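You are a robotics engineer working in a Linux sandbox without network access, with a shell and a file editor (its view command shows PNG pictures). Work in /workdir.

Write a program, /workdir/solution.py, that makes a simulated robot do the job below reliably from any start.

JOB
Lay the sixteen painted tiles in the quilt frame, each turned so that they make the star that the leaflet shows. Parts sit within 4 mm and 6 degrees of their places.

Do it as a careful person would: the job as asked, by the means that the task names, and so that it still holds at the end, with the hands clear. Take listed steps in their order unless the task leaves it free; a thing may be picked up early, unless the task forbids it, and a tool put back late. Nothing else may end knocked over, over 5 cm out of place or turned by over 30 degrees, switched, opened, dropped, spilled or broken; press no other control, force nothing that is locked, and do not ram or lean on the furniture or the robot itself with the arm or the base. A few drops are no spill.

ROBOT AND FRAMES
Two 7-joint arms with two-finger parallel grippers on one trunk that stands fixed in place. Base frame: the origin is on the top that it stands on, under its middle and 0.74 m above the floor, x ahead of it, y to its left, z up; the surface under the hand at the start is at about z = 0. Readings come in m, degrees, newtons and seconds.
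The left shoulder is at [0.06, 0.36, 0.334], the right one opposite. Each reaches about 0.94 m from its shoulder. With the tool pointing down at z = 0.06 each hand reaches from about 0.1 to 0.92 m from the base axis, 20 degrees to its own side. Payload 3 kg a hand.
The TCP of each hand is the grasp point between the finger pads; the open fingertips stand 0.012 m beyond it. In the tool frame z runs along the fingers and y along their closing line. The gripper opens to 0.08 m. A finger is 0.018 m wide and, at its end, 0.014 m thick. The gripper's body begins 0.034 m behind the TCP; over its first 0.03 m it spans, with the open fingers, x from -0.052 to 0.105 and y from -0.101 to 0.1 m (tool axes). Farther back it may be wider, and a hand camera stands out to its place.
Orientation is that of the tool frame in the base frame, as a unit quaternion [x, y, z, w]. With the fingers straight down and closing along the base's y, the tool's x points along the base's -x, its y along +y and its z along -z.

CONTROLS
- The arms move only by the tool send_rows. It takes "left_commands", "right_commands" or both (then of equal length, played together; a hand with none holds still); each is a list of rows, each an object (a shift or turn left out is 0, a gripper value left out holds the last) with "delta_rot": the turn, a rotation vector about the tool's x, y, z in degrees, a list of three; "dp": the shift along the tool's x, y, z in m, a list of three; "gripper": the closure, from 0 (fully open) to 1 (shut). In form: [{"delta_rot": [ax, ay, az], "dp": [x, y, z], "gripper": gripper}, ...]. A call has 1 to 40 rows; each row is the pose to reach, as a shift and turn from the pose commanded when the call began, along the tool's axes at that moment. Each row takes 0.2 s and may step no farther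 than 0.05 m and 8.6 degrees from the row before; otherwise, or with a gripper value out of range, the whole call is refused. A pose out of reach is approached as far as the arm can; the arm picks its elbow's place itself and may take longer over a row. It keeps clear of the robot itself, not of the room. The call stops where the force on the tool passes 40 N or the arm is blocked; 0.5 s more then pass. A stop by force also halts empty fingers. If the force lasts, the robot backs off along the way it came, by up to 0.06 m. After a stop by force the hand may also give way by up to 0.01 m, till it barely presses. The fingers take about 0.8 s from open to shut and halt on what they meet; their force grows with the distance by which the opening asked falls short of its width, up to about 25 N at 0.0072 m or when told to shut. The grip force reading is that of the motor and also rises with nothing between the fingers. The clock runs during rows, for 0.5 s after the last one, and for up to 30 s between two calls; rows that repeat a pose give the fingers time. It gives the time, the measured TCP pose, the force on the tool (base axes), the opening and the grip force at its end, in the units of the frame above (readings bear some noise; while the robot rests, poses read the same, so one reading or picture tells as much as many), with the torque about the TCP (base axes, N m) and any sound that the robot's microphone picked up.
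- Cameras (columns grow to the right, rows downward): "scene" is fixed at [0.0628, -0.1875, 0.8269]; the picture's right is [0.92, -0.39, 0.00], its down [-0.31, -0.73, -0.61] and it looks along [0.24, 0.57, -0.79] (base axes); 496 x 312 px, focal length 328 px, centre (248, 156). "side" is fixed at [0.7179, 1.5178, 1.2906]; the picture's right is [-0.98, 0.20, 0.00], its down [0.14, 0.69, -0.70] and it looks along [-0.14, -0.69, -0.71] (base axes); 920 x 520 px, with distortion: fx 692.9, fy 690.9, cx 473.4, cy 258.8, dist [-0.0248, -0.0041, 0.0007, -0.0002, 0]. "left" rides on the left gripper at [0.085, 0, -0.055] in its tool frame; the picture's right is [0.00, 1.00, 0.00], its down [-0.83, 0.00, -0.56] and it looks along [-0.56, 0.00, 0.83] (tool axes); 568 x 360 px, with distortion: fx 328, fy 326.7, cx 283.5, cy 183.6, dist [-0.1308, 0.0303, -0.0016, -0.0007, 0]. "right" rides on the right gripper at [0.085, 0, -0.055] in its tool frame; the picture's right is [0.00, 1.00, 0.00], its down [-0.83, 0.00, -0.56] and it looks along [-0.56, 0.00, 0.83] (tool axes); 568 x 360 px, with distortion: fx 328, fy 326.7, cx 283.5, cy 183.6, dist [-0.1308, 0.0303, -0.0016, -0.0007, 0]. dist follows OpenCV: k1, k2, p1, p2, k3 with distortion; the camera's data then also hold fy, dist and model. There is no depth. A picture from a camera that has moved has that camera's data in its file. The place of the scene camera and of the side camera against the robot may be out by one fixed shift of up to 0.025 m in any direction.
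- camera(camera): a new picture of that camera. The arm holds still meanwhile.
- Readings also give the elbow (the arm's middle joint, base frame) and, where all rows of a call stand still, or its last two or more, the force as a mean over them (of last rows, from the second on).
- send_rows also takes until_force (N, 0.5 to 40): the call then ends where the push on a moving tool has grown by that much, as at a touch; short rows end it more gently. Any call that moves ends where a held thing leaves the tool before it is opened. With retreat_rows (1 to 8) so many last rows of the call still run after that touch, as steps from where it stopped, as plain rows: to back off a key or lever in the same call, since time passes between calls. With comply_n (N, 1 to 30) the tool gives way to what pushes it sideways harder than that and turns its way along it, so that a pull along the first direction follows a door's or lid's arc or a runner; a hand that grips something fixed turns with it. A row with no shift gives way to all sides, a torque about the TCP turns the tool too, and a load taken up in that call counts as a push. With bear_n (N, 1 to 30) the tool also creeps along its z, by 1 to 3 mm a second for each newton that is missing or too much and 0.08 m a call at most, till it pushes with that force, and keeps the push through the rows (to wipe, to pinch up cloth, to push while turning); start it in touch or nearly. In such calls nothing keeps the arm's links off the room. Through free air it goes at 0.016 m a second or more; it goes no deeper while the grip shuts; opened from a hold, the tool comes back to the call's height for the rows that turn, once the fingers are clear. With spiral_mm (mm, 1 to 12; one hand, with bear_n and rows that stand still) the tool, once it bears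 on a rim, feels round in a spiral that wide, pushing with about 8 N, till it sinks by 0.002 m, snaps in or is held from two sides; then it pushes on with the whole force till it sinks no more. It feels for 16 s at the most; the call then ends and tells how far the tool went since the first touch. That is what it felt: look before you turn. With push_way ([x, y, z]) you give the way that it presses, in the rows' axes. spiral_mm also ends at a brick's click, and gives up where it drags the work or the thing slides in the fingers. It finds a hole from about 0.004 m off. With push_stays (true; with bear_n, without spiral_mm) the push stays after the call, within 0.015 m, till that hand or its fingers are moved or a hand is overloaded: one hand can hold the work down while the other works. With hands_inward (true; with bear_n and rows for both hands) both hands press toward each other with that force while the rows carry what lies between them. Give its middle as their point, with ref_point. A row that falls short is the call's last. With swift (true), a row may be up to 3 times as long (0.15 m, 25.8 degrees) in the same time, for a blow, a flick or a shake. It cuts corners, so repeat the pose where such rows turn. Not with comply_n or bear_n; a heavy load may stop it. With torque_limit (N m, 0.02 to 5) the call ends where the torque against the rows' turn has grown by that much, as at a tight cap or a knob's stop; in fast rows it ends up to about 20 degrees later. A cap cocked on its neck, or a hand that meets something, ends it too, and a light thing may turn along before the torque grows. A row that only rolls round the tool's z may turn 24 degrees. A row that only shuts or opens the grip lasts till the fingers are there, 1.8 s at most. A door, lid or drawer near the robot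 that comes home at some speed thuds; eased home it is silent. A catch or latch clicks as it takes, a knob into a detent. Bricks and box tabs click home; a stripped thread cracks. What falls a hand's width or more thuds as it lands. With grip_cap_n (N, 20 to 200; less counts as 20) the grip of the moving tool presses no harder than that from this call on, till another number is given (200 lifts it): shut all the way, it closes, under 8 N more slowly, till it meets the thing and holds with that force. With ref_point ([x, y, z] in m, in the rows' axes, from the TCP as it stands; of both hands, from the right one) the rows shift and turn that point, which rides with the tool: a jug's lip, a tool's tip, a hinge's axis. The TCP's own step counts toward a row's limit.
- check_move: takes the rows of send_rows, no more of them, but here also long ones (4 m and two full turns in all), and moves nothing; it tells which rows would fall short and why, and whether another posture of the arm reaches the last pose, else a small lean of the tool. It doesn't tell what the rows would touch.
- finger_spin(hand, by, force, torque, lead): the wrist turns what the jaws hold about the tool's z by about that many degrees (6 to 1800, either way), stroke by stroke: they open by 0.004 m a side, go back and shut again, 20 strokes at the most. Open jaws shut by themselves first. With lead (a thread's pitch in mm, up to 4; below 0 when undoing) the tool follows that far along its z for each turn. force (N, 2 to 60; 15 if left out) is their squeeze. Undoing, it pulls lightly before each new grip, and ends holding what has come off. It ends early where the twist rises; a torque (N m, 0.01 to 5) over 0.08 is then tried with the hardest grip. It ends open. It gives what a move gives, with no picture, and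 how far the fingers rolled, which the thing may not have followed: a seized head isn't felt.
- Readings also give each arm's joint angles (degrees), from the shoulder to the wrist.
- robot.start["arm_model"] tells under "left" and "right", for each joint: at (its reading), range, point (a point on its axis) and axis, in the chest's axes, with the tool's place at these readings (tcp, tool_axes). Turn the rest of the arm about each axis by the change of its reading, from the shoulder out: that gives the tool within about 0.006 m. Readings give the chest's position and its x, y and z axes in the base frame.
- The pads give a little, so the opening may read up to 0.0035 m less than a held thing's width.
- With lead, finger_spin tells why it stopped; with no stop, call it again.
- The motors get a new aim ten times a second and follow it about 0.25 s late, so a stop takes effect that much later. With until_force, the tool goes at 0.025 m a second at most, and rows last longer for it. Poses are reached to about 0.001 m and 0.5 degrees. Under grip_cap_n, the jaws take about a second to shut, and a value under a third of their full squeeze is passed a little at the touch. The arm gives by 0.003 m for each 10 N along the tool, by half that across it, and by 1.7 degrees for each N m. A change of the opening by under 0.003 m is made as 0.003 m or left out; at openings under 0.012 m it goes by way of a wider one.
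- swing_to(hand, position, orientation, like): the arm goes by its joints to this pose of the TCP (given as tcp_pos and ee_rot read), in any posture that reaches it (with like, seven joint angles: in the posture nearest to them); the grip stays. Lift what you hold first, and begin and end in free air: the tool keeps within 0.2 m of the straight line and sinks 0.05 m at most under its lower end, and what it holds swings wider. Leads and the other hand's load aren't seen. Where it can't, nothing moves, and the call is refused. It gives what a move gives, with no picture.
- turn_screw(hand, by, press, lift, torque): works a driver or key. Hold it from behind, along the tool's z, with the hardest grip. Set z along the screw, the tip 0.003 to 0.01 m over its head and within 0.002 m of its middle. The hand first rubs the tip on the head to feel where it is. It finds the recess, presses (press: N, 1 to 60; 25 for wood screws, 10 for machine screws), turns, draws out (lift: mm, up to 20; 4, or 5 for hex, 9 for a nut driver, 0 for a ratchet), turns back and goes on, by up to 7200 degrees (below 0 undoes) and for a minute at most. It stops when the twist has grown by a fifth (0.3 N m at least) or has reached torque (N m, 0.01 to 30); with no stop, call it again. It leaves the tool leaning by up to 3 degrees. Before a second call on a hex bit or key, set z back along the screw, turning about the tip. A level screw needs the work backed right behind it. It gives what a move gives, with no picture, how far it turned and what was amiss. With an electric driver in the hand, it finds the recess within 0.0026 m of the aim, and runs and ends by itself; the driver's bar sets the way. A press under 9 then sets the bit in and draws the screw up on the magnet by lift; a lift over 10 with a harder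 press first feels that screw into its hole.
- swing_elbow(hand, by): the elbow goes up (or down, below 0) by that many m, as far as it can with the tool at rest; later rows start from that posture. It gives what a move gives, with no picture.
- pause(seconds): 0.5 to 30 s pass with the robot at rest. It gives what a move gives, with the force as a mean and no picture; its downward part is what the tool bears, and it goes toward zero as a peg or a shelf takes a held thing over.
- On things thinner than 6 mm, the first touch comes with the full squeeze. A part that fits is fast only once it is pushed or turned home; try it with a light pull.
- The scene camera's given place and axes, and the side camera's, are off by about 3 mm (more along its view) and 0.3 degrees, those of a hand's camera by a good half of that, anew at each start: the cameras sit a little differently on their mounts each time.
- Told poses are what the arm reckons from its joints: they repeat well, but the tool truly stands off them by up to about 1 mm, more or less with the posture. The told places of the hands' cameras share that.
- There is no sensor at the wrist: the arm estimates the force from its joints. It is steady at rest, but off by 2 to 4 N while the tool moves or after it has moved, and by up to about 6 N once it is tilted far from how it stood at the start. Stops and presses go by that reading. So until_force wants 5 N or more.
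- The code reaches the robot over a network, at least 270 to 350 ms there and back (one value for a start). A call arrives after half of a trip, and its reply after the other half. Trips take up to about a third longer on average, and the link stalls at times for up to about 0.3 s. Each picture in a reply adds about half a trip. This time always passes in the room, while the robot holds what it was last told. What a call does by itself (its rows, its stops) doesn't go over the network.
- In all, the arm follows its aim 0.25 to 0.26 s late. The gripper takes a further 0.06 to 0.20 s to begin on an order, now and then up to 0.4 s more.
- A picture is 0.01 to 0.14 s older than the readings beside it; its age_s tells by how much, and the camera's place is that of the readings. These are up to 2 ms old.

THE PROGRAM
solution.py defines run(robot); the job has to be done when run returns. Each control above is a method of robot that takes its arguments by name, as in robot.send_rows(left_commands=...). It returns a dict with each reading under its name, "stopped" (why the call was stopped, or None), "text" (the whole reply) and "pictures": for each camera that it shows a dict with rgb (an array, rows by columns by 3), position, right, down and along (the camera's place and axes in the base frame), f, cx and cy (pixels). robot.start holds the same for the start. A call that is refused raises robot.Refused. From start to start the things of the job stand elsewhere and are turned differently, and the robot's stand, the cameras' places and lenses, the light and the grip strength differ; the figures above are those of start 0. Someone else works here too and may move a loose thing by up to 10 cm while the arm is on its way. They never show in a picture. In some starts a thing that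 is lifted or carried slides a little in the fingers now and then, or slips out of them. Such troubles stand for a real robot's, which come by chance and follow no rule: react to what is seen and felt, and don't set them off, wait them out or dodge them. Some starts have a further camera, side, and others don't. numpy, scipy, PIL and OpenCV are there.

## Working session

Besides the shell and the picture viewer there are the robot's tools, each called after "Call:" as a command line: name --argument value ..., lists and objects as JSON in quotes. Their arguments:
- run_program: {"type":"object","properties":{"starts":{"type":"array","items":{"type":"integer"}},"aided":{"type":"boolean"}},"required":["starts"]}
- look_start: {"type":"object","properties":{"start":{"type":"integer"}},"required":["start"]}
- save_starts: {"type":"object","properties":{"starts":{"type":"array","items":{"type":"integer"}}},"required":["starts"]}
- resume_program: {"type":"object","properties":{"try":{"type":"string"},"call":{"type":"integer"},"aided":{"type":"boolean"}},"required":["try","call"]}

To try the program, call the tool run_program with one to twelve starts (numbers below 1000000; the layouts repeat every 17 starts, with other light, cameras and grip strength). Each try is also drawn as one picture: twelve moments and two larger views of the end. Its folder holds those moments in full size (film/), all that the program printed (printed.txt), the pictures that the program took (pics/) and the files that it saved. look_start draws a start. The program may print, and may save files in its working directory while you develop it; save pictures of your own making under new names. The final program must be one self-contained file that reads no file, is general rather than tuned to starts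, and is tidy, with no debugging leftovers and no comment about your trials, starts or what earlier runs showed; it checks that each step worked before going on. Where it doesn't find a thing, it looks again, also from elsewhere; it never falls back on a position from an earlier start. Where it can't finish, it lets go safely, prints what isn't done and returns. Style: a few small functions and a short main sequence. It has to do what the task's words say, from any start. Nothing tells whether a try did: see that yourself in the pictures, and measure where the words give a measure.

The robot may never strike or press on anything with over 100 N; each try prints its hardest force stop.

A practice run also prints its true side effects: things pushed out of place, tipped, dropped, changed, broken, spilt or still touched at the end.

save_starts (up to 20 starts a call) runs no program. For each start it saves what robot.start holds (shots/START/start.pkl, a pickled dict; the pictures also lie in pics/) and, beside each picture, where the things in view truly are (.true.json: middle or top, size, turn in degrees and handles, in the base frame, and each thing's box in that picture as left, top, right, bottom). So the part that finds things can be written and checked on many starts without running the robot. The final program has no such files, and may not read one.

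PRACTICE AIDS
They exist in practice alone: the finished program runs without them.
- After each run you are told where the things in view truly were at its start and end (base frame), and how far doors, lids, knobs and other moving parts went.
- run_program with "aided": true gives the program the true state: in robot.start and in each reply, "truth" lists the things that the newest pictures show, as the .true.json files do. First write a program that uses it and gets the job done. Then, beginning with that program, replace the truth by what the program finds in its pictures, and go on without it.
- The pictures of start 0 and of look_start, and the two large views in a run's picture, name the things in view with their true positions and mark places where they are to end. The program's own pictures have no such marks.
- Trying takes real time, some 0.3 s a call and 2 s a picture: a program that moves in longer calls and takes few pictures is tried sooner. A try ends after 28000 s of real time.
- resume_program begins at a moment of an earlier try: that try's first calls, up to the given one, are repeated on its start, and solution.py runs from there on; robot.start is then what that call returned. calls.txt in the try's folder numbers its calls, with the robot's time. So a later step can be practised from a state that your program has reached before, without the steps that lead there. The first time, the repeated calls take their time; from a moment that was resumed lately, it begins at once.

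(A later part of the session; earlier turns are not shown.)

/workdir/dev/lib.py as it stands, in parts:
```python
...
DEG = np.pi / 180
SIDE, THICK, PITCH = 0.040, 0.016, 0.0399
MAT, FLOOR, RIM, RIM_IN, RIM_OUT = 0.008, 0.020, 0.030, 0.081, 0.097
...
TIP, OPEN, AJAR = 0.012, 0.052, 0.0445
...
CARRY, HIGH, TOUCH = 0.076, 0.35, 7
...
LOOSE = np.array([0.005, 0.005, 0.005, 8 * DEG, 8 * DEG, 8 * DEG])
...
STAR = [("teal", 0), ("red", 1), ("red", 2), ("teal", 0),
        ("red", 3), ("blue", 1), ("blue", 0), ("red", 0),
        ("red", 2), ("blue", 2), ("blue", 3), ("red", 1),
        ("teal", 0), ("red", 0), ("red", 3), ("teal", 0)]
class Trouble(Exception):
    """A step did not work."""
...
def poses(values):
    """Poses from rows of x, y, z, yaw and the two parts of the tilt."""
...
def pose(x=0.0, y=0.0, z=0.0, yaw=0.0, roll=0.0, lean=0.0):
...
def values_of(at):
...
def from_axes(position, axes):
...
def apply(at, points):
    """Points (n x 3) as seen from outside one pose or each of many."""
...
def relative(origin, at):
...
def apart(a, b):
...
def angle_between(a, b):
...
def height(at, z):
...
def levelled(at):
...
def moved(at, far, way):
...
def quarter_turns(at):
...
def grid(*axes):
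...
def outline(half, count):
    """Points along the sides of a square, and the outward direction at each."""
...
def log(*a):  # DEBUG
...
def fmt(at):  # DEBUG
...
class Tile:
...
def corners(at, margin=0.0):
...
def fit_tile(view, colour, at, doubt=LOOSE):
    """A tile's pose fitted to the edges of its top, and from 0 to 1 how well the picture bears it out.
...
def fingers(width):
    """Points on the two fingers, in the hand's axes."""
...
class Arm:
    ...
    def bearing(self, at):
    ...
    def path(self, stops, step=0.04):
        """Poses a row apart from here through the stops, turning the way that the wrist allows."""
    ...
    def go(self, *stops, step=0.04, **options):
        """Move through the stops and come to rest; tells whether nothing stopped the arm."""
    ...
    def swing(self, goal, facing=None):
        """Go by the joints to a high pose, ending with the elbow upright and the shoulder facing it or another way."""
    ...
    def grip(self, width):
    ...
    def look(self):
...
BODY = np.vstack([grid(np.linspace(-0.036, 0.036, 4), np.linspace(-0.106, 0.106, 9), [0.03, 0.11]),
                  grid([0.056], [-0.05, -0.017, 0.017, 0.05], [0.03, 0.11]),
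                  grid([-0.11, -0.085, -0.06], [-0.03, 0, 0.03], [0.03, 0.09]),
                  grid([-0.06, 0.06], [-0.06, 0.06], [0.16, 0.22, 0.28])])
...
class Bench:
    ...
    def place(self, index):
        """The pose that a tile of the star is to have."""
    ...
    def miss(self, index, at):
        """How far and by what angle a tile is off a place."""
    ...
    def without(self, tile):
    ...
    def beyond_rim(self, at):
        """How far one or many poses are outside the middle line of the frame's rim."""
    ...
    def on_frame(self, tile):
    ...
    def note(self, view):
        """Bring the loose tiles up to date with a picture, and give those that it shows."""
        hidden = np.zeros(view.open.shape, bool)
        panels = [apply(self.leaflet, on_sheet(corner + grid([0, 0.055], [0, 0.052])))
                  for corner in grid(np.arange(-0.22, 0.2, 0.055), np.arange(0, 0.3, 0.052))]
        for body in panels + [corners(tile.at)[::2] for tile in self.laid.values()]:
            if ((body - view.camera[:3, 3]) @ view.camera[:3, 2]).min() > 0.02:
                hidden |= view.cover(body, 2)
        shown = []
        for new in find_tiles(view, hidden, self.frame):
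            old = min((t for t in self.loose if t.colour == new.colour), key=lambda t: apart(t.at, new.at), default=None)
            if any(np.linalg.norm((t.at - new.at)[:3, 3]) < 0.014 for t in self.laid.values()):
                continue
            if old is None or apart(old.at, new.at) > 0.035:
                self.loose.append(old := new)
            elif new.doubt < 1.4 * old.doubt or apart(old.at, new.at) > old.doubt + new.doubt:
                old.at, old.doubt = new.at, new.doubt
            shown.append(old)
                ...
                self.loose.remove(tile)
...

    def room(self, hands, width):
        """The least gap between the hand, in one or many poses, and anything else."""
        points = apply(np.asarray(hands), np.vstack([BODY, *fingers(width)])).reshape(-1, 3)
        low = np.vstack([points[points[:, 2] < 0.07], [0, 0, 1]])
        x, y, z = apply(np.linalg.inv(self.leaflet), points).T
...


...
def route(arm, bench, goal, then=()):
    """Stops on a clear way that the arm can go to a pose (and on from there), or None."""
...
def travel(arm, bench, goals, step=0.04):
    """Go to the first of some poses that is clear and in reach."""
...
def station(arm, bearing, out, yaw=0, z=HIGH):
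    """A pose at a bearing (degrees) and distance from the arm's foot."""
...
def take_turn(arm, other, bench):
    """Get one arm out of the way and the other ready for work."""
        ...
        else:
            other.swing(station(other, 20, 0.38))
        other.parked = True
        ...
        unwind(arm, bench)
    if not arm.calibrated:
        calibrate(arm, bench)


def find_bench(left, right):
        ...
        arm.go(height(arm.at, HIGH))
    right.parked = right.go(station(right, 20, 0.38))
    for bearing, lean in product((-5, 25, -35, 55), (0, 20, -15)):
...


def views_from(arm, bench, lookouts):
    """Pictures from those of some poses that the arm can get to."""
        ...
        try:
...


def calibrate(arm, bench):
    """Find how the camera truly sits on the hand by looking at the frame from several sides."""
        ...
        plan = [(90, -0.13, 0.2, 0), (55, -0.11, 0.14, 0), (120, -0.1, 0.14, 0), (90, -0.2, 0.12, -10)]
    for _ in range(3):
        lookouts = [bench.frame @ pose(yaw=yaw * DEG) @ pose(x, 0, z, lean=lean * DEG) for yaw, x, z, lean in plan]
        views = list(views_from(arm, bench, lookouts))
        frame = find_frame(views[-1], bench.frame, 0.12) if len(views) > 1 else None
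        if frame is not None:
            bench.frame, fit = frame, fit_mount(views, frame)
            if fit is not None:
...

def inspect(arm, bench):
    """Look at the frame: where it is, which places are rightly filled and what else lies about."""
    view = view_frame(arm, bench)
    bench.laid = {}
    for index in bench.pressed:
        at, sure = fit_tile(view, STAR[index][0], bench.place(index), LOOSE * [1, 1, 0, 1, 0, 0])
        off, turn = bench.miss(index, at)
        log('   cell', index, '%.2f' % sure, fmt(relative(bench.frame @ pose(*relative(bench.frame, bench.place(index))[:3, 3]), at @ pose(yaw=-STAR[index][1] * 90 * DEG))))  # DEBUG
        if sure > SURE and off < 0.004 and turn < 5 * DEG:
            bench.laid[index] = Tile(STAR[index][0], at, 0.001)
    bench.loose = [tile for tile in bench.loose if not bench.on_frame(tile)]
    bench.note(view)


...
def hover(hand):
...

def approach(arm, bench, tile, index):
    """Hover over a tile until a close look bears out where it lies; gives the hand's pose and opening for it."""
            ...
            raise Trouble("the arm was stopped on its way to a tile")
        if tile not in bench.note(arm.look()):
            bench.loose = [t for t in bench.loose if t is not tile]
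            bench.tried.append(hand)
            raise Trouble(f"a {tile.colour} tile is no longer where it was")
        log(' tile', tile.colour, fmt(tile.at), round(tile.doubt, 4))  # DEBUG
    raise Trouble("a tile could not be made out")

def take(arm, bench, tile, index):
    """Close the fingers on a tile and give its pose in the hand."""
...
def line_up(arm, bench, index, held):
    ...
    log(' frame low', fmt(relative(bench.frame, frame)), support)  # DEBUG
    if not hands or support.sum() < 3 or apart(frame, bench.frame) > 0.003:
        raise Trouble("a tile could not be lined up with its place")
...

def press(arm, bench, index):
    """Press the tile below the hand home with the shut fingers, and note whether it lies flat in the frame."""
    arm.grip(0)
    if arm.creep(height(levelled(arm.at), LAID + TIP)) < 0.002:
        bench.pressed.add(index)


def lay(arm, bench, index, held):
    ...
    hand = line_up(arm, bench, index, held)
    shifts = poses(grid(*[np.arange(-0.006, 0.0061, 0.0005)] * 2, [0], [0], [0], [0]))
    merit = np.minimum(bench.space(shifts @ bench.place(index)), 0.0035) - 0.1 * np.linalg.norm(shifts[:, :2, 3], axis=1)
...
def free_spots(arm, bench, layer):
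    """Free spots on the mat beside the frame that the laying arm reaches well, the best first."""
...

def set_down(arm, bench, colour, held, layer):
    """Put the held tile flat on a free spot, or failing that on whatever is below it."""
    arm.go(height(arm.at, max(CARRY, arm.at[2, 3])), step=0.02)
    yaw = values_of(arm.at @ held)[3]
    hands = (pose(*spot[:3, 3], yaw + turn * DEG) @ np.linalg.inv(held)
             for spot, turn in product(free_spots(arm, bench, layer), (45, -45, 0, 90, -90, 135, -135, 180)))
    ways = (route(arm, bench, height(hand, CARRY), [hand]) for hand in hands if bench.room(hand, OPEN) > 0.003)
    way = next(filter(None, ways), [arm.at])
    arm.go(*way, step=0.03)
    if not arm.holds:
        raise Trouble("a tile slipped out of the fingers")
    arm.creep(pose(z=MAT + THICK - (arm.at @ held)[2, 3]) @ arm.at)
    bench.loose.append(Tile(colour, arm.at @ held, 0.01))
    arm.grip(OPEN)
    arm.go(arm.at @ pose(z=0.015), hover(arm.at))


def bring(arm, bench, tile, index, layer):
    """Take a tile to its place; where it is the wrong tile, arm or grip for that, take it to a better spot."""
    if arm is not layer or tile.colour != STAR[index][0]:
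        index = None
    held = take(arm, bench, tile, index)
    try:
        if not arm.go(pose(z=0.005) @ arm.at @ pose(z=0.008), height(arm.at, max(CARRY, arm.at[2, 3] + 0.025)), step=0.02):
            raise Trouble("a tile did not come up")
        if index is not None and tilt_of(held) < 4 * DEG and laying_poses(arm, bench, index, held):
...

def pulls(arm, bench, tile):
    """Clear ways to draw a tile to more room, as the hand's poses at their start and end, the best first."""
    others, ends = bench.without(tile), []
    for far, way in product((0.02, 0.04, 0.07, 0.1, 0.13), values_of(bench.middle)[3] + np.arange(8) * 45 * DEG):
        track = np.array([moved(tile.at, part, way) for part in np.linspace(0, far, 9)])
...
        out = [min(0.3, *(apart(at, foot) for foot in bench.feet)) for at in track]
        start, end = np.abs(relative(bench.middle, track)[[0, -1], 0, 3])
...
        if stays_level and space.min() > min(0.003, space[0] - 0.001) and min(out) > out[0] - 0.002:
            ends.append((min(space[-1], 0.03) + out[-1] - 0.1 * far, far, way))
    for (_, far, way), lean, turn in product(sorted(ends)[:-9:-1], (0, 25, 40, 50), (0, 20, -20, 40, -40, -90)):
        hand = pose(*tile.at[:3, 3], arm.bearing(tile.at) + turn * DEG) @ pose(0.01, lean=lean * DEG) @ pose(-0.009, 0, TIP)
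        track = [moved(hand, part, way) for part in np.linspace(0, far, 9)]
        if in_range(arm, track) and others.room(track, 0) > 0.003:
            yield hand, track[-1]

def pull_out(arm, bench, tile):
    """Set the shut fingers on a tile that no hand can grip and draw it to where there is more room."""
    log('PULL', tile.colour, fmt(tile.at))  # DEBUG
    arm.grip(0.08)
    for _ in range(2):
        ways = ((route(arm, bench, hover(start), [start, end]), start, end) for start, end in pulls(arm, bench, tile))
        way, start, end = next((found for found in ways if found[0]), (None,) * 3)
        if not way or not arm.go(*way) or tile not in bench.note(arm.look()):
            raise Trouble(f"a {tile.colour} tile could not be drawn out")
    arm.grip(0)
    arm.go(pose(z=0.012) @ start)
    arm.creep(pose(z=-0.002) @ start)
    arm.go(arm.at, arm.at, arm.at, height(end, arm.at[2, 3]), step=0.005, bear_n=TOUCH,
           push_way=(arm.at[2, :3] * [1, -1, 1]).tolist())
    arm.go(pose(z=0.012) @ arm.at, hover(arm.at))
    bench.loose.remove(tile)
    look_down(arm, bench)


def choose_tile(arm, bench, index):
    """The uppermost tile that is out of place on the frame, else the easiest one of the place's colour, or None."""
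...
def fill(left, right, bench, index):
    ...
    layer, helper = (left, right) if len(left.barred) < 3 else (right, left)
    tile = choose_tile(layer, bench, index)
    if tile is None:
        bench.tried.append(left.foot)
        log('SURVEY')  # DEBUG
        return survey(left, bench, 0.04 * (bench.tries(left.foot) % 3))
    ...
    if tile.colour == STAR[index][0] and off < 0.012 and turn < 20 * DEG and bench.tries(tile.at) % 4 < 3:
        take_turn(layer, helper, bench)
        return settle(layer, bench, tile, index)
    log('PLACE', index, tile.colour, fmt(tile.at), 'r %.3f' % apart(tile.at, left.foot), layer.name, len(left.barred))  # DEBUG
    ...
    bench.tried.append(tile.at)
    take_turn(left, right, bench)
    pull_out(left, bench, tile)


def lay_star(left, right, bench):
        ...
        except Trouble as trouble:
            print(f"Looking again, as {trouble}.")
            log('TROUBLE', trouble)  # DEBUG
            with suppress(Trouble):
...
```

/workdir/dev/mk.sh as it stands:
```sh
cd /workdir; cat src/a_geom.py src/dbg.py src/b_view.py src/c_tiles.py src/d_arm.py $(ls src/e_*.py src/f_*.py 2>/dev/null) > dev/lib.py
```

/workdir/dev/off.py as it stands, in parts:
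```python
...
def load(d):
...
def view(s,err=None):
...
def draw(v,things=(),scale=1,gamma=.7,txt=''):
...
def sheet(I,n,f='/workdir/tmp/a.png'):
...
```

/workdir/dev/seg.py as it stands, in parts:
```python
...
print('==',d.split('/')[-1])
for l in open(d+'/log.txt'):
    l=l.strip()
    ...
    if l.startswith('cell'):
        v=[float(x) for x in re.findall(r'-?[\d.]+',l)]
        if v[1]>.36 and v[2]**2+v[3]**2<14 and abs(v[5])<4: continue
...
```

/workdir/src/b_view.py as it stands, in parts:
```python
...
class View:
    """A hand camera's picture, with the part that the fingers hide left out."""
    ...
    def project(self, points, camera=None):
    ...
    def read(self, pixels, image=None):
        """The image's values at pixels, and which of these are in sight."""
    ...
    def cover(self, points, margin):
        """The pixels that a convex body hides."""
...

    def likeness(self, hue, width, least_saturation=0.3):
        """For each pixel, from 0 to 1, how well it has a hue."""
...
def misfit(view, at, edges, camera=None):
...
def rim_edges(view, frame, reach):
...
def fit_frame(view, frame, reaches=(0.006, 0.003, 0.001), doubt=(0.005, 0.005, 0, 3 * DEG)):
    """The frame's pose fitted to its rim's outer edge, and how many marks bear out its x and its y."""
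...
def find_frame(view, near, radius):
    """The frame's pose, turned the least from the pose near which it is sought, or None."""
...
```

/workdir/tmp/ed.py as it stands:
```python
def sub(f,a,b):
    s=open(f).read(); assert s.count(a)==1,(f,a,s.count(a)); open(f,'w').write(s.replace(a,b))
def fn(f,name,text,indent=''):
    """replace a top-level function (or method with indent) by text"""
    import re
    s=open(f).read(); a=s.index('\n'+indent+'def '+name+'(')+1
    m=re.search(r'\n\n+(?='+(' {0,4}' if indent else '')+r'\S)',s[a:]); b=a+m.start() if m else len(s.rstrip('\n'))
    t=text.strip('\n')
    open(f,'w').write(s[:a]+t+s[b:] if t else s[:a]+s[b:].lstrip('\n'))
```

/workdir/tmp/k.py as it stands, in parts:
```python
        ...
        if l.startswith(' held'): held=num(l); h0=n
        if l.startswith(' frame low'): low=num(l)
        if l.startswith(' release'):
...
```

```bash
cd /workdir && python3 - <<'E'
import sys; sys.path.insert(0,'dev')
from off import *
for d in sorted(glob.glob('runs/011*')):
    S=load(d); prev={}
    for k,s in enumerate(S):
        if k and s['tag'].startswith(('approach','views_from','find_b')) and len(s['truth'])==len(S[k-1]['truth']):
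            for i,(a,b) in enumerate(zip(S[k-1]['truth'],s['truth'])):
                if np.linalg.norm(np.subtract(a['centre'],b['centre']))>.02 and not S[k-1]['tag'].startswith('line_up'): print(d[-2:],k,s['tag'][:12],i,a['centre'],b['centre'])
E
python3 dev/seg.py '011*t2' 64 82 q | grep -v "^note" | tr '\n' ';' | sed 's/views_from<//g'; echo; python3 dev/seg.py '011*t3' 79 81 | tr '\n' ';'; echo;  python3 dev/seg.py '011*t7' 78 88 | grep -v "^note"| tr '\n' ';'; echo; python3 dev/seg.py '011*t11' 54 59 j | grep -v "^note"| tr '\n' ';'
```

```text
t0 17 views_from<l 12 [0.419, 0.141, 0.016] [0.346, 0.113, 0.016]
t0 20 views_from<l 12 [0.346, 0.113, 0.016] [0.493, 0.312, 0.032]
11 49 approach<tak 2 [0.187, -0.003, 0.016] [0.221, 0.045, 0.016]
11 59 views_from<l 12 [0.52, 0.224, 0.016] [0.56, 0.259, 0.016]
t3 26 views_from<l 4 [0.522, 0.348, 0.016] [0.607, 0.393, 0.016]
t3 81 views_from<l 15 [0.06, 0.194, 0.008] [0.239, 0.088, 0.016]
t4 39 approach<tak 13 [0.66, 0.48, 0.016] [0.615, 0.416, 0.016]
t5 33 approach<tak 6 [0.672, 0.6, 0.016] [0.613, 0.534, 0.016]
t6 59 views_from<l 11 [0.237, 0.268, 0.016] [0.31, 0.078, 0.016]
t7 83 views_from<l 8 [0.176, 0.422, 0.008] [0.196, 0.441, 0.008]
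t7 88 views_from<l 8 [0.196, 0.441, 0.008] [0.492, 0.543, 0.016]
t9 32 approach<tak 5 [0.289, 0.136, 0.016] [0.341, 0.087, 0.016]
== 011_start2;look 64 view_frame<inspect;cell 12 0.07 (-0.5 1.0 0.0 | 0.9 0.0 0.0);PLACE 12 teal (-154.5 -154.2 12.7 | 77.4 6.9 0.7) r 0.557 left 1; short x1 the arm would meet the robot's body;RIGHT;look 65 calibrate;look 66 calibrate;look 67 calibrate;look 68 calibrate;look 69 calibrate; short x3 the arm is stretched;look 70 calibrate;look 71 calibrate;look 72 calibrate;look 73 calibrate;look 74 calibrate;look 75 calibrate;look 76 calibrate;TROUBLE the right camera's views of the frame do not agree;look 77 look_down;look 78 view_frame<inspect;PLACE 12 teal (-154.5 -154.2 12.7 | 77.4 6.9 0.7) r 0.557 left 1; short x1 the arm would meet the other arm;RIGHT;look 79 calibrate;look 80 calibrate;look 81 calibrate;look 82 calibrate;mount [-0.5784 -0.1978  0.3992 -0.3427 -1.4897  0.9488 -0.0794 -0.1517  0.1678  0.387 ] 130 [0.1251 0.2697];PULL teal (-154.5 -154.2 12.7 | 77.4 6.9 0.7);TROUBLE a teal tile could not be drawn out;
== 011_start3;look 79 approach<take;note 2 shown 3 loose 12 laid;tile teal (59.3 196.2 14.8 | -1.2 -0.0 -0.1) 0.003; short x4 the arm would meet the robot's body;go r 59 196 76.3|89 -0 -0 e[0.4 -1.9 -0.5];look 80 approach<take;note 2 shown 3 loose 12 laid;tile teal (59.1 195.9 14.5 | -1.1 -0.3 0.1) 0.0031;go r 59 196 41.0|89 -0 0;go r 59 196 21.0|89 -0 0;shut 0.0389;go r 59 196 76.0|89 -0 0 e[0.0 0.0 -14.5];go r 59 196 76.0|89 -0 0 e[-0.3 -0.1 -14.6];go r 237 90 76.0|134 0 0;go r 237 90 30.9|134 0 0;go r 237 90 86.1|134 0 0;TROUBLE a tile did not come up;go r 237 89 86.0|134 0 0;go r 237 89 220.0|134 0 0;look 81 views_from<look_down;note 3 shown 3 loose 12 laid;go r 302 77 350.0|90 0 0;go l 420 218 170.0|-45 16 16;
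== 011_start7;look 78 views_from<calibrate;mount [-0.2146  0.5527  0.9089 -0.5641 -0.4071 -1.1184  0.0953 -0.0144 -0.0655 -0.4623] 132 [0.1048 0.2422]; short x4 the arm would meet the other arm;go r 302 77 350.0|90 0 0;PULL red (170.7 422.1 11.2 | -29.0 -0.6 2.2); short x76 the arm would meet the robot's body;TROUBLE a red tile could not be drawn out;go l 438 327 350.5|-45 -0 -0;go l 438 327 220.0|-45 0 0;look 79 views_from<look_down;go l 419 359 170.0|-45 16 16;look 80 view_frame<inspect;cell 8 0.35 (1.2 1.2 0.0 | 0.7 0.0 0.0);PLACE 14 red (170.7 422.1 11.2 | -29.0 -0.6 2.2) r 0.127 left 1; short x8 the arm would meet the robot's body;RIGHT;go l 439 327 350.0|-45 0 0; short x4 the arm would meet the other arm;PULL red (170.7 422.1 11.2 | -29.0 -0.6 2.2); short x17 the arm would meet the robot's body;go l 203 416 73.0|-11 7 39;look 81 pull_out<fill; short x2 the arm would meet the robot's body;go l 188 453 76.6|68 -37 15;look 82 pull_out<fill;shut 0.0;go l 180 432 41.8|68 -37 15;go l 180 432 27.8|68 -37 15 e[0.6 1.0 3.7] F[-0.5 0.1 4.9] STOP the force on the tool changed by as mu;go l 272 524 31.5|68 -37 15 e[-0.9 -1.8 -16.3] F[-2.3 -4.4 4.7];go l 279 544 61.9|68 -37 15;go l 279 545 76.0|68 -37 15;go l 279 544 220.0|68 0 0;look 83 views_from<look_down;go l 420 360 170.0|-45 16 16;look 84 view_frame<inspect;cell 8 0.35 (1.3 1.2 0.0 | 0.1 0.0 0.0); short x8 joint 4 at its end (1 is at the shoulder);SURVEY;go l 407 373 240.0|175 0 0;look 85 views_from<survey;teal (340.8 220.6 26.9 | 83.0 1.1 -1.7) 0.0084;red (195.3 441.6 15.3 | -29.9 -0.0 0.6) 0.0096;go l 420 359 170.0|-45 16 16;look 86 view_frame<inspect; short x4 joint 4 at its end (1 is at the shoulder);PLACE 14 red (195.3 441.6 15.3 | -29.9 -0.0 0.6) r 0.158 left 2; short x8 the arm would meet the robot's body;go l 217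 429 69.4|-30 16 28;look 87 approach<take;tile red (195.5 440.9 15.0 | -29.6 1.6 0.5) 0.0035;go l 210 432 36.2|-29 17 28;go l 201 438 19.5|-29 17 28;shut 0.039;go l 202 437 76.0|-29 17 28 e[2.3 -1.4 -26.0];go l 204 436 76.0|-29 17 29 e[0.0 0.0 -26.0];go l 499 545 76.0|16 -8 31;go l 498 546 29.2|16 -8 31;go l 516 550 79.6|16 -8 31;TROUBLE a tile did not come up;go l 516 551 79.4|16 -8 31;go l 516 551 220.0|16 0 0;look 88 views_from<look_down;go l 439 327 350.0|-45 0 0;go l 420 359 170.0|-45 16 16;
== 011_start11;look 54 view_frame<inspect;PLACE 12 teal (525.5 226.6 17.9 | 45.3 -0.3 -2.0) r 0.484 left 1;PULL teal (525.5 226.6 17.9 | 45.3 -0.3 -2.0);TROUBLE a teal tile could not be drawn out;go l 385 255 170.6|-45 16 16 8 -8 14 152 -8 56 -18;go l 385 255 220.0|-45 0 0 12 -26 7 164 5 43 -30;look 55 views_from<look_down;go l 386 254 170.0|-45 16 16 8 -8 14 152 -8 56 -18;look 56 view_frame<inspect;PLACE 12 teal (523.8 224.9 20.9 | 45.7 0.3 -1.2) r 0.483 left 1;PULL teal (523.8 224.9 20.9 | 45.7 0.3 -1.2);go l 524 224 87.9|-56 0 0 4 17 11 140 -9 24 -33;look 57 pull_out<fill;go l 522 224 90.5|-56 0 0 3 16 12 141 -8 23 -35;look 58 pull_out<fill;shut 0.0;go l 522 224 47.5|-56 0 0 5 23 9 139 -12 18 -31;go l 522 224 33.5|-56 0 0 e[0.7 0.2 3.1] 6 25 8 139 -12 17 -31 STOP the force on the tool changed by as mu;go l 572 274 36.6|-56 0 0 F[-2.4 -2.7 6.9] -1 28 9 132 -11 21 -39;go l 572 274 91.8|-56 -0 0 e[-0.1 0.2 -2.3] -3 20 11 133 -9 27 -41;go l 572 274 89.5|-56 0 0 -3 20 11 133 -9 27 -41;go l 572 274 220.0|-56 0 0 -5 4 14 132 -1 44 -46;look 59 views_from<look_down;go l 386 254 170.0|-45 16 16 2 -8 20 152 -7 56 -19;
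```

```bash
cd /workdir
grep -h "swing left" runs/011_start7/log.txt runs/011_start3/log.txt runs/011_start11/log.txt | sed 's/ (.*) (/ (/' | cut -c1-120 | head -14; cat > tmp/f.py <<'E'
import sys; sys.path.insert(0,'dev')
from off import *
import re
I=[];R=[]
for d in sorted(glob.glob('runs/'+sys.argv[1])):
    S=load(d); L=open(d+'/log.txt').read().split('\n')
    for n,l in enumerate(L):
        if l.startswith(' frame ('): x,y,_,yaw=[float(v) for v in re.findall(r'-?[\d.]+',l)[:4]]; F=pose(x/1000,y/1000,RIM,yaw*DEG)
        m=re.match(r'  look (\d+) line_up',l)
        if m and L[n+2].startswith(' frame low'):
            q=[float(v) for v in re.findall(r'-?[\d.]+',L[n+2])]; R.append(q[:3]+[q[6]+q[7]])
            if np.hypot(*q[:2])<float(sys.argv[2]): continue
            v=view(S[int(m[1])]); v.open &= ~v.cover(corners(v.hand @ pose(z=-.0065)), 4)
            f,su=fit_frame(v,F,(0.003, 0.001), (0.0005, 0.0005, 0.0006, 0.15 * DEG)); e=rim_edges(v,f,.001)
            im=draw(v,[(F,RIM_OUT,(0,255,0))][:0],1,.55)[::-1,::-1].copy()
            for q in v.project(apply(F,outline(RIM_OUT,19)[0])): cv2.circle(im,tuple(np.int32(q+.5)),1,(0,255,0),-1)
            for q,r in zip(e[1],misfit(v,f,e)): cv2.circle(im,tuple(np.int32(q+.5)),2,(255,0,255) if abs(r)<1 else (0,255,255),-1)
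            im=im[::-1,::-1].copy(); cv2.putText(im,d[-2:]+' '+m[1]+fmt(relative(F,f)),(4,350),0,.5,(0,255,0),1); I.append(im)
R=np.array(R); print(len(R),R.mean(0),R.std(0),R.min(0),len(I)); sheet(I[:3],min(3,len(I)))
E
python3 tmp/f.py '011*' 1.5
```

```text
  swing left (439.0 326.4 349.9 | -44.8 0.2 -0.2) [5.0, -30.7, 0.1, 146.2, -0.1, 64.3, -39.7] 446.8 
  swing left (438.3 326.8 350.0 | -45.0 -0.1 0.0) [5.2, -30.7, -0.2, 146.2, -0.1, 64.6, -40.0] 702.3 
  swing left (438.9 326.8 349.6 | -45.0 -0.3 -0.0) [5.2, -30.7, -0.3, 146.2, 0.1, 64.3, -40.2] 804.3 
  swing left (438.7 326.3 349.7 | -44.8 0.2 -0.2) [5.1, -30.6, 0.0, 146.2, -0.2, 64.3, -39.6] 892.6 
  swing left (438.6 326.7 349.7 | -45.2 -0.2 -0.2) [5.4, -30.7, -0.4, 146.3, 0.0, 64.3, -40.1] 975.5 
  swing left (438.3 326.1 349.9 | -45.1 0.0 0.1) [5.4, -30.6, -0.3, 146.1, -0.1, 64.7, -39.9] 1058.6 
  swing left (335.1 836.3 349.6 | 59.9 0.0 0.0) [34.4, 3.3, -95.5, 116.2, 3.7, 64.2, -2.7] 1062.3 
  swing left (438.3 326.9 350.5 | -45.0 -0.0 -0.1) [5.4, -30.8, -0.4, 146.3, -0.2, 64.4, -39.8] 1092.0 
  swing left (438.5 326.9 350.5 | -44.8 0.2 0.2) [5.6, -30.5, -0.5, 145.9, -0.5, 64.8, -39.4] 1135.4 
  swing left (334.7 836.5 350.0 | 60.0 0.2 0.1) [35.9, 3.4, -97.0, 116.3, 3.6, 64.1, -2.6] 1139.1 
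  swing left (438.1 327.1 350.1 | -45.0 -0.2 -0.2) [5.5, -30.8, -0.5, 146.3, -0.1, 64.4, -40.0] 1150.0 
  swing left (438.9 326.8 349.6 | -44.8 -0.2 -0.2) [5.3, -30.6, -0.4, 146.2, -0.1, 64.3, -39.7] 1265.1 
  swing left (438.5 326.7 350.0 | -45.1 0.1 -0.0) [5.3, -30.7, -0.2, 146.2, -0.3, 64.5, -39.8] 1319.1 
  swing left (438.6 326.7 349.6 | -45.0 -0.0 -0.1) [5.1, -30.7, 0.0, 146.3, 0.0, 64.3, -39.9] 1371.8 
285 [ 0.3684 -0.0832  0.2379 10.8211] [0.4214 0.3743 0.355  2.9864] [-1.4 -1.3 -1.4  6. ] 10
```

View /workdir/tmp/a.png

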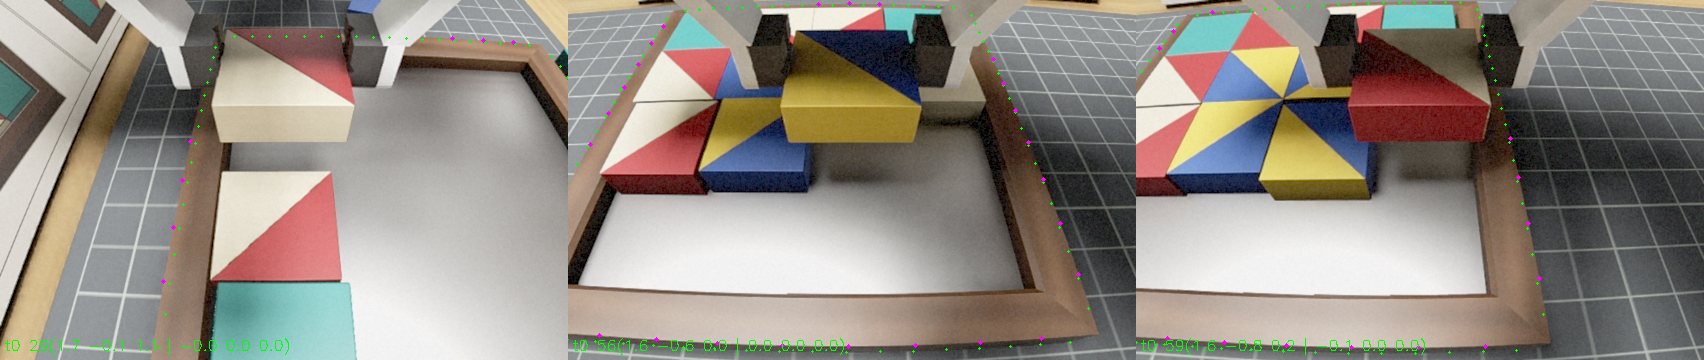

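```bash
cd /workdir && python3 - <<'E'
import sys; sys.path.insert(0,'tmp')
from ed import *
f='src/f_job.py'; g='src/e_bench.py'; d='src/d_arm.py'
fn(d,'creep','''
    def creep(self, goal, within=0.0015):
        """Move to a pose, ever more slowly where a light touch stops the hand; gives the height that is left to go."""
        for step in (0.004, 0.0015, 0.001):
            self.go(goal, step=step, until_force=TOUCH)
            if np.linalg.norm((self.at - goal)[:3, 3]) < within:
                break
        return self.at[2, 3] - goal[2, 3]
''','    ')
sub(g,'''        points = apply(np.asarray(hands), np.vstack([BODY, *fingers(width)])).reshape(-1, 3)
''','''        load = [corners(pose(z=-0.007)), outline(SIDE / 2, 1)[0] - [0, 0, 0.023]] * bool(abs(width - SIDE) < 0.003)
        points = apply(np.asarray(hands), np.vstack([BODY, *fingers(width), *load])).reshape(-1, 3)
''')
sub(g,'"""The least gap between the hand, in one or many poses, and anything else."""','"""The least gap between the hand and its load, in one or many poses, and anything else."""')
sub(g,'''            if any(np.linalg.norm((t.at - new.at)[:3, 3]) < 0.014 for t in self.laid.values()):
''','''            is_laid = any(np.linalg.norm((t.at - new.at)[:3, 3]) < 0.014 for t in self.laid.values())
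            if is_laid or apart(new.at, self.middle) > 0.6:
''')
sub(f,'''        frame = find_frame(views[-1], bench.frame, 0.12) if len(views) > 1 else None
        if frame is not None:
''','''        frame = next((at for view in views[::-1] if (at := find_frame(view, bench.frame, 0.12)) is not None), None)
        if frame is not None and len(views) > 1:
''')
sub(f,"other.swing(station(other, 20, 0.38))","other.swing(station(other, 0, 0.38))")
sub(f,"right.go(station(right, 20, 0.38))","right.go(station(right, 0, 0.38))")
fn(f,'view_frame','''
def frame_views(arm, bench):
    """Pictures of the whole frame from one side after another, keeping track of where it is."""
    arm.grip(0.08)
    near, far = pose(-0.03, 0, 0.145, lean=8 * DEG), pose(-0.06, 0, 0.28, lean=8 * DEG)
    plan = [(0, near), (-45, near), (0, far), (45, near), (-45, far), (0, near)]
    for yaw, lookout in plan:
        for view in views_from(arm, bench, [bench.frame @ pose(yaw=(yaw + 90 * (arm.name == "right")) * DEG) @ lookout]):
            frame = find_frame(view, bench.frame, 0.14)
            if frame is not None:
                shift, bench.frame = apart(frame, bench.frame), frame
                log(' frame', fmt(frame))  # DEBUG
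                if shift < 0.015 and lookout is near:
                    yield view


def laid_tiles(view, bench):
    """Those tiles that were felt to lie flat and that a picture shows in their places, by place."""
    view, laid = view.despite_glare(), {}
    for index in bench.pressed:
        at, sure = fit_tile(view, STAR[index][0], bench.place(index), LOOSE * [1, 1, 0, 1, 0, 0])
        off, turn = bench.miss(index, at)
        log('   cell', index, '%.2f' % sure, fmt(relative(bench.frame @ pose(*relative(bench.frame, bench.place(index))[:3, 3]), at @ pose(yaw=-STAR[index][1] * 90 * DEG))))  # DEBUG
        if sure > 0.3 and off < 0.0055 and turn < 5 * DEG:
            laid[index] = Tile(STAR[index][0], at, 0.001)
    return laid
''')
fn(f,'inspect','''
def inspect(arm, bench):
    """Look at the frame: where it is, which places are rightly filled and what else lies about."""
    view, laid = None, {}
    for view in islice(frame_views(arm, bench), 2):
        laid.update(laid_tiles(view, bench))
        if len(laid) == len(bench.pressed):
            break
    if view is None:
        raise Trouble("the frame is not to be seen")
    bench.laid, bench.loose = laid, [tile for tile in bench.loose if not bench.on_frame(tile)]
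    bench.note(view)
''')
sub(f,"np.arange(-0.006, 0.0061, 0.0005)","np.arange(-0.009, 0.0091, 0.0005)")
sub(f,"apart(frame, bench.frame) > 0.003:","apart(frame, bench.frame) > 0.004:")
sub(f,'''    for _ in range(3):
        if apart(arm.at, hand) > 0.0006:
            arm.creep(pose(z=level) @ hand)
''','''    arm.creep(pose(z=level) @ hand, 0.0008)
''')
fn(f,'set_down','''
def set_down(arm, bench, colour, held, layer):
    """Put the held tile on a free spot, as flat as the hand allows, or failing that on whatever is below it."""
    if arm.at[2, 3] < CARRY - 0.01:
        arm.go(height(arm.at, CARRY), step=0.02)
    yaw = values_of(arm.at @ held)[3]
    holds = poses(values_of(held) * grid([1], [1], [1], [1], [1, 0.6], [1, 0.6]))
    hands = (pose(*spot[:3, 3], yaw + turn * DEG) @ np.linalg.inv(hold) for spot, hold, turn in
             product(free_spots(arm, bench, layer), holds[::3], (45, -45, 0, 90, -90, 135, -135, 180)))
    ways = (route(arm, bench, height(hand, CARRY), [hand]) for hand in hands
            if bench.room([hand, pose(z=-MAT) @ hand], OPEN) > 0.001)
    arm.go(*next(filter(None, islice(ways, 40)), [arm.at]), step=0.03)
    if not arm.holds:
        raise Trouble("a tile slipped out of the fingers")
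    arm.creep(pose(z=MAT + 0.0005 - corners(arm.at @ held)[:, 2].min()) @ arm.at, 0.003)
    bench.loose.append(Tile(colour, levelled(arm.at @ held), 0.01))
    arm.grip(OPEN)
    arm.go(arm.at @ pose(z=0.015), hover(arm.at))
''')
sub(f,'''        if not arm.go(pose(z=0.005) @ arm.at @ pose(z=0.008), height(arm.at, max(CARRY, arm.at[2, 3] + 0.025)), step=0.02):
''','''        if not arm.go(pose(z=0.005) @ arm.at @ pose(z=0.008), hover(arm.at), step=0.02):
''')
fn(f,'settle','''
def over_stroke(arm, bench, tile, strokes):
    """Hover over the start of the first stroke of the shut fingers that is clear and in reach, and give it."""
    for start, end in strokes:
        clear = bench.without(tile).room(np.linspace(start, end, 5), 0) > 0.001
        way = clear and route(arm, bench, hover(start), [pose(z=0.012) @ start, start, end])
        if way and arm.go(*way):
            return start, end
    raise Trouble(f"the fingers cannot get at a {tile.colour} tile")


def settle(arm, bench, tile, index):
    """Push a tile that lies nearly right into its place, from the side on which it stands out, and press it home."""
    def stands_out(side):
        seen = relative(side, tile.at)
        return corners(seen)[:, 0].max() - SIDE / 2 - 0.02 * seen[0, 2]
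    side = max(quarter_turns(bench.place(index)), key=stands_out)
    log('SETTLE', index, tile.colour, fmt(relative(side, tile.at)), '%.1f' % (stands_out(side) * 1000))  # DEBUG
    bench.tried.append(tile.at)
    arm.grip(0)
    if stands_out(side) > 0.0025:
        ends = [side @ pose(SIDE / 2 + half - 0.0015, 0, TIP + z, yaw * DEG) for z in (-0.0035, 0.002)
                for yaw, half in ((0, 0.009), (180, 0.009), (90, 0.014), (-90, 0.014))]
        back = pose(*side[:3, 0] * (stands_out(side) + 0.006))
        start, end = over_stroke(arm, bench, tile, [(back @ end, end) for end in ends])
        arm.go(pose(z=0.02) @ start)
        if arm.creep(start) < 0.002:
            arm.creep(end)
        arm.go(pose(z=0.005) @ start, height(start, CARRY))
    hands = sorted(quarter_turns(height(bench.place(index), CARRY - 0.005)), key=lambda at: angle_between(at, arm.at))
    travel(arm, bench, hands)
    press(arm, bench, index)
''')
sub(f,'''        bench.pressed.add(index)
''','''        bench.pressed.add(index)
    arm.go(height(arm.at, CARRY))
''')
sub(f,'''    press(arm, bench, index)
    arm.go(height(arm.at, CARRY))
''','''    press(arm, bench, index)
''')
fn(f,'pulls','''
def pulls(arm, bench, tile):
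    """Strokes on a tile's top that draw it to more room, as the hand's poses at their start and end, the best first."""
    others, ways = bench.without(tile), []
    for way in values_of(bench.middle)[3] + np.arange(8) * 45 * DEG:
        track = np.linspace(tile.at, moved(tile.at, 0.03, way), 5)
        space = np.minimum(others.space(track), np.abs(bench.beyond_rim(track)) - 0.028)
        start, end = np.abs(relative(bench.middle, track)[[0, -1], 0, 3])
        stays_level = abs(end - start) < 0.005 or max(start, end) < 0.11 or min(start, end) > 0.18
        if stays_level and space.min() > min(0.003, space[0] - 0.001):
            ways.append((min(space[-1], 0.03) + min(0.3, *(apart(track[-1], foot) for foot in bench.feet)), way))
    for (_, way), lean, turn in product(sorted(ways)[:-4:-1], (0, 25, 40, 48, 55), (0, 20, -20, 40, -40, -90)):
        start = pose(*tile.at[:3, 3], arm.bearing(tile.at) + turn * DEG) @ pose(0.01, lean=lean * DEG) @ pose(-0.009, 0, TIP)
        yield start, moved(start, 0.035, way)
''')
fn(f,'pull_out','''
def pull_out(arm, bench, tile):
    """Set the shut fingers on a tile that no hand can grip and draw it to where there is more room."""
    log('PULL', tile.colour, fmt(tile.at))  # DEBUG
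    arm.grip(OPEN)
    planned, (start, end) = tile.at, over_stroke(arm, bench, tile, pulls(arm, bench, tile))
    look_at(arm, bench, tile)
    if np.linalg.norm((tile.at - planned)[:3, 3]) > 0.004:
        return
    arm.grip(0)
    arm.go(pose(z=0.012) @ start)
    arm.creep(pose(z=-0.003) @ start, 0.005)
    arm.go(*(height(at, arm.at[2, 3] - 0.0015) for at in (start, end)), step=0.002, until_force=3 * TOUCH)
    arm.go(pose(z=0.012) @ end, hover(end))
    arm.grip(OPEN)
    tile.at, tile.doubt = end @ relative(start, tile.at), 0.02
    look_at(arm, bench, tile)
''')
sub(f,'''        if tile not in bench.note(arm.look()):
            bench.loose = [t for t in bench.loose if t is not tile]
            bench.tried.append(hand)
            raise Trouble(f"a {tile.colour} tile is no longer where it was")
        log(' tile', tile.colour, fmt(tile.at), round(tile.doubt, 4))  # DEBUG
''','''        look_at(arm, bench, tile)
''')
sub(f,'''def approach(''','''def look_at(arm, bench, tile):
    """Take a close look at the tile below the hand."""
    if tile not in bench.note(arm.look()):
        bench.loose = bench.without(tile).loose
        bench.tried.append(from_axes(tile.at[:3, 3], arm.at[:3, :3].T))
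        raise Trouble(f"a {tile.colour} tile is not where it was expected")
    log(' tile', tile.colour, fmt(tile.at), round(tile.doubt, 4))  # DEBUG


def approach(''')
sub(f,'''    if not arm.calibrated:
        calibrate(arm, bench)
''','''    if not arm.calibrated:
        calibrate(arm, bench)
''')
sub(f,'''    held = take(arm, bench, tile, index)
''','''    elif arm.name == "right":
        inspect(arm, bench)
    held = take(arm, bench, tile, index)
''')
b='src/b_view.py'
sub(b,'''    def likeness(self''','''    def despite_glare(self):
        """The same view, in which paler colours count as well."""
        view = copy(self)
        view.layers, view.palest = {}, 0.4
        return view

    def likeness(self''')
E
sh dev/mk.sh; cp dev/lib.py solution.py; python3 -c "import solution"; grep -n "" runs/011_start7/calls.txt | awk 'NR<4'; grep -B3 "look 74 " runs/011_start7/log.txt | head -3 | cut -c1-220; grep -n " 10[45][0-9]\.\| 10[45][0-9] " runs/011_start7/calls.txt | head -30 | cut -c1-80
```

```text
1:1 1.9 s send_rows
2:2 3.4 s send_rows
3:3 6.6 s send_rows
  go left (377.3 429.4 76.0 | 44.4 -0.0 0.1) err [ 0.  -0.1 -0.2] [0.9, -1.7, -1.2] [16.4, 1.8, -27.2, 168.7, 5.1, 9.9, 28.4] 0.0 1040.8  
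  grip left 0.08 0.0798 [0.9, -1.7, -1.2]
  go left (420.3 359.5 170.0 | -44.9 15.5 15.6) err [0.2 0.4 0.4] [-0.7, 0.5, -2.0] [26.0, -6.7, -20.9, 150.8, -19.7, 54.5, -25.1] 0.0798 1047.6  
674:674 1040.8 s send_rows
675:675 1042.4 s send_rows
676:676 1042.7 s check_move
677:677 1047.6 s send_rows
678:678 1047.9 s camera
679:679 1049.2 s check_move
680:680 1049.6 s check_move
681:681 1049.9 s check_move
682:682 1050.3 s check_move
683:683 1050.6 s check_move
684:684 1050.9 s check_move
685:685 1051.4 s check_move
686:686 1051.7 s check_move
687:687 1052.1 s check_move
688:688 1052.4 s check_move
689:689 1052.8 s check_move
690:690 1053.1 s check_move
691:691 1053.5 s check_move
692:692 1053.8 s check_move
693:693 1054.2 s check_move
694:694 1056.9 s send_rows
695:695 1058.6 s swing_to
```

```bash
cd /workdir && python3 - <<'E'
import sys; sys.path.insert(0,'tmp')
from ed import *
f='src/f_job.py'
sub(f,'''    elif arm.name == "right":
        inspect(arm, bench)
''','')
sub(f,'''    tile = choose_tile(layer, bench, index)
''','''    if layer is right:
        take_turn(right, left, bench)
        inspect(right, bench)
    tile = choose_tile(layer, bench, index)
''')
sub(f,'''        bench.tried.append(left.foot)
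''','''        take_turn(left, right, bench)
        bench.tried.append(left.foot)
''')
sub(f,'''        take_turn(layer, helper, bench)
        return settle''','''        return settle''')
sub(f,'''            print(f"Looking again, as {trouble}.")
''','')
E
sh dev/mk.sh; cp dev/lib.py solution.py; python3 - <<'E'
import ast,builtins,sys
src=open('/workdir/solution.py').read(); t=ast.parse(src)
import symtable
g=symtable.symtable(src,'s','exec'); G={s.get_name() for s in g.get_symbols() if s.is_assigned() or s.is_imported() or s.is_namespace()}|set(dir(builtins)); used=set()
def walk(t):
    for s in t.get_symbols():
        if s.is_global() and s.is_referenced():
            used.add(s.get_name())
            if s.get_name() not in G: print('undefined',t.get_name(),s.get_name())
    for c in t.get_children(): walk(c)
walk(g); print('unused',G-used-set(dir(builtins)))
E
```

```text
undefined top at
undefined top inner
undefined top seen
undefined top outer
undefined top seen_outer
undefined top own
undefined top paint
undefined top step
undefined top lighter
undefined top plausible
unused {'run', 'time'}
```

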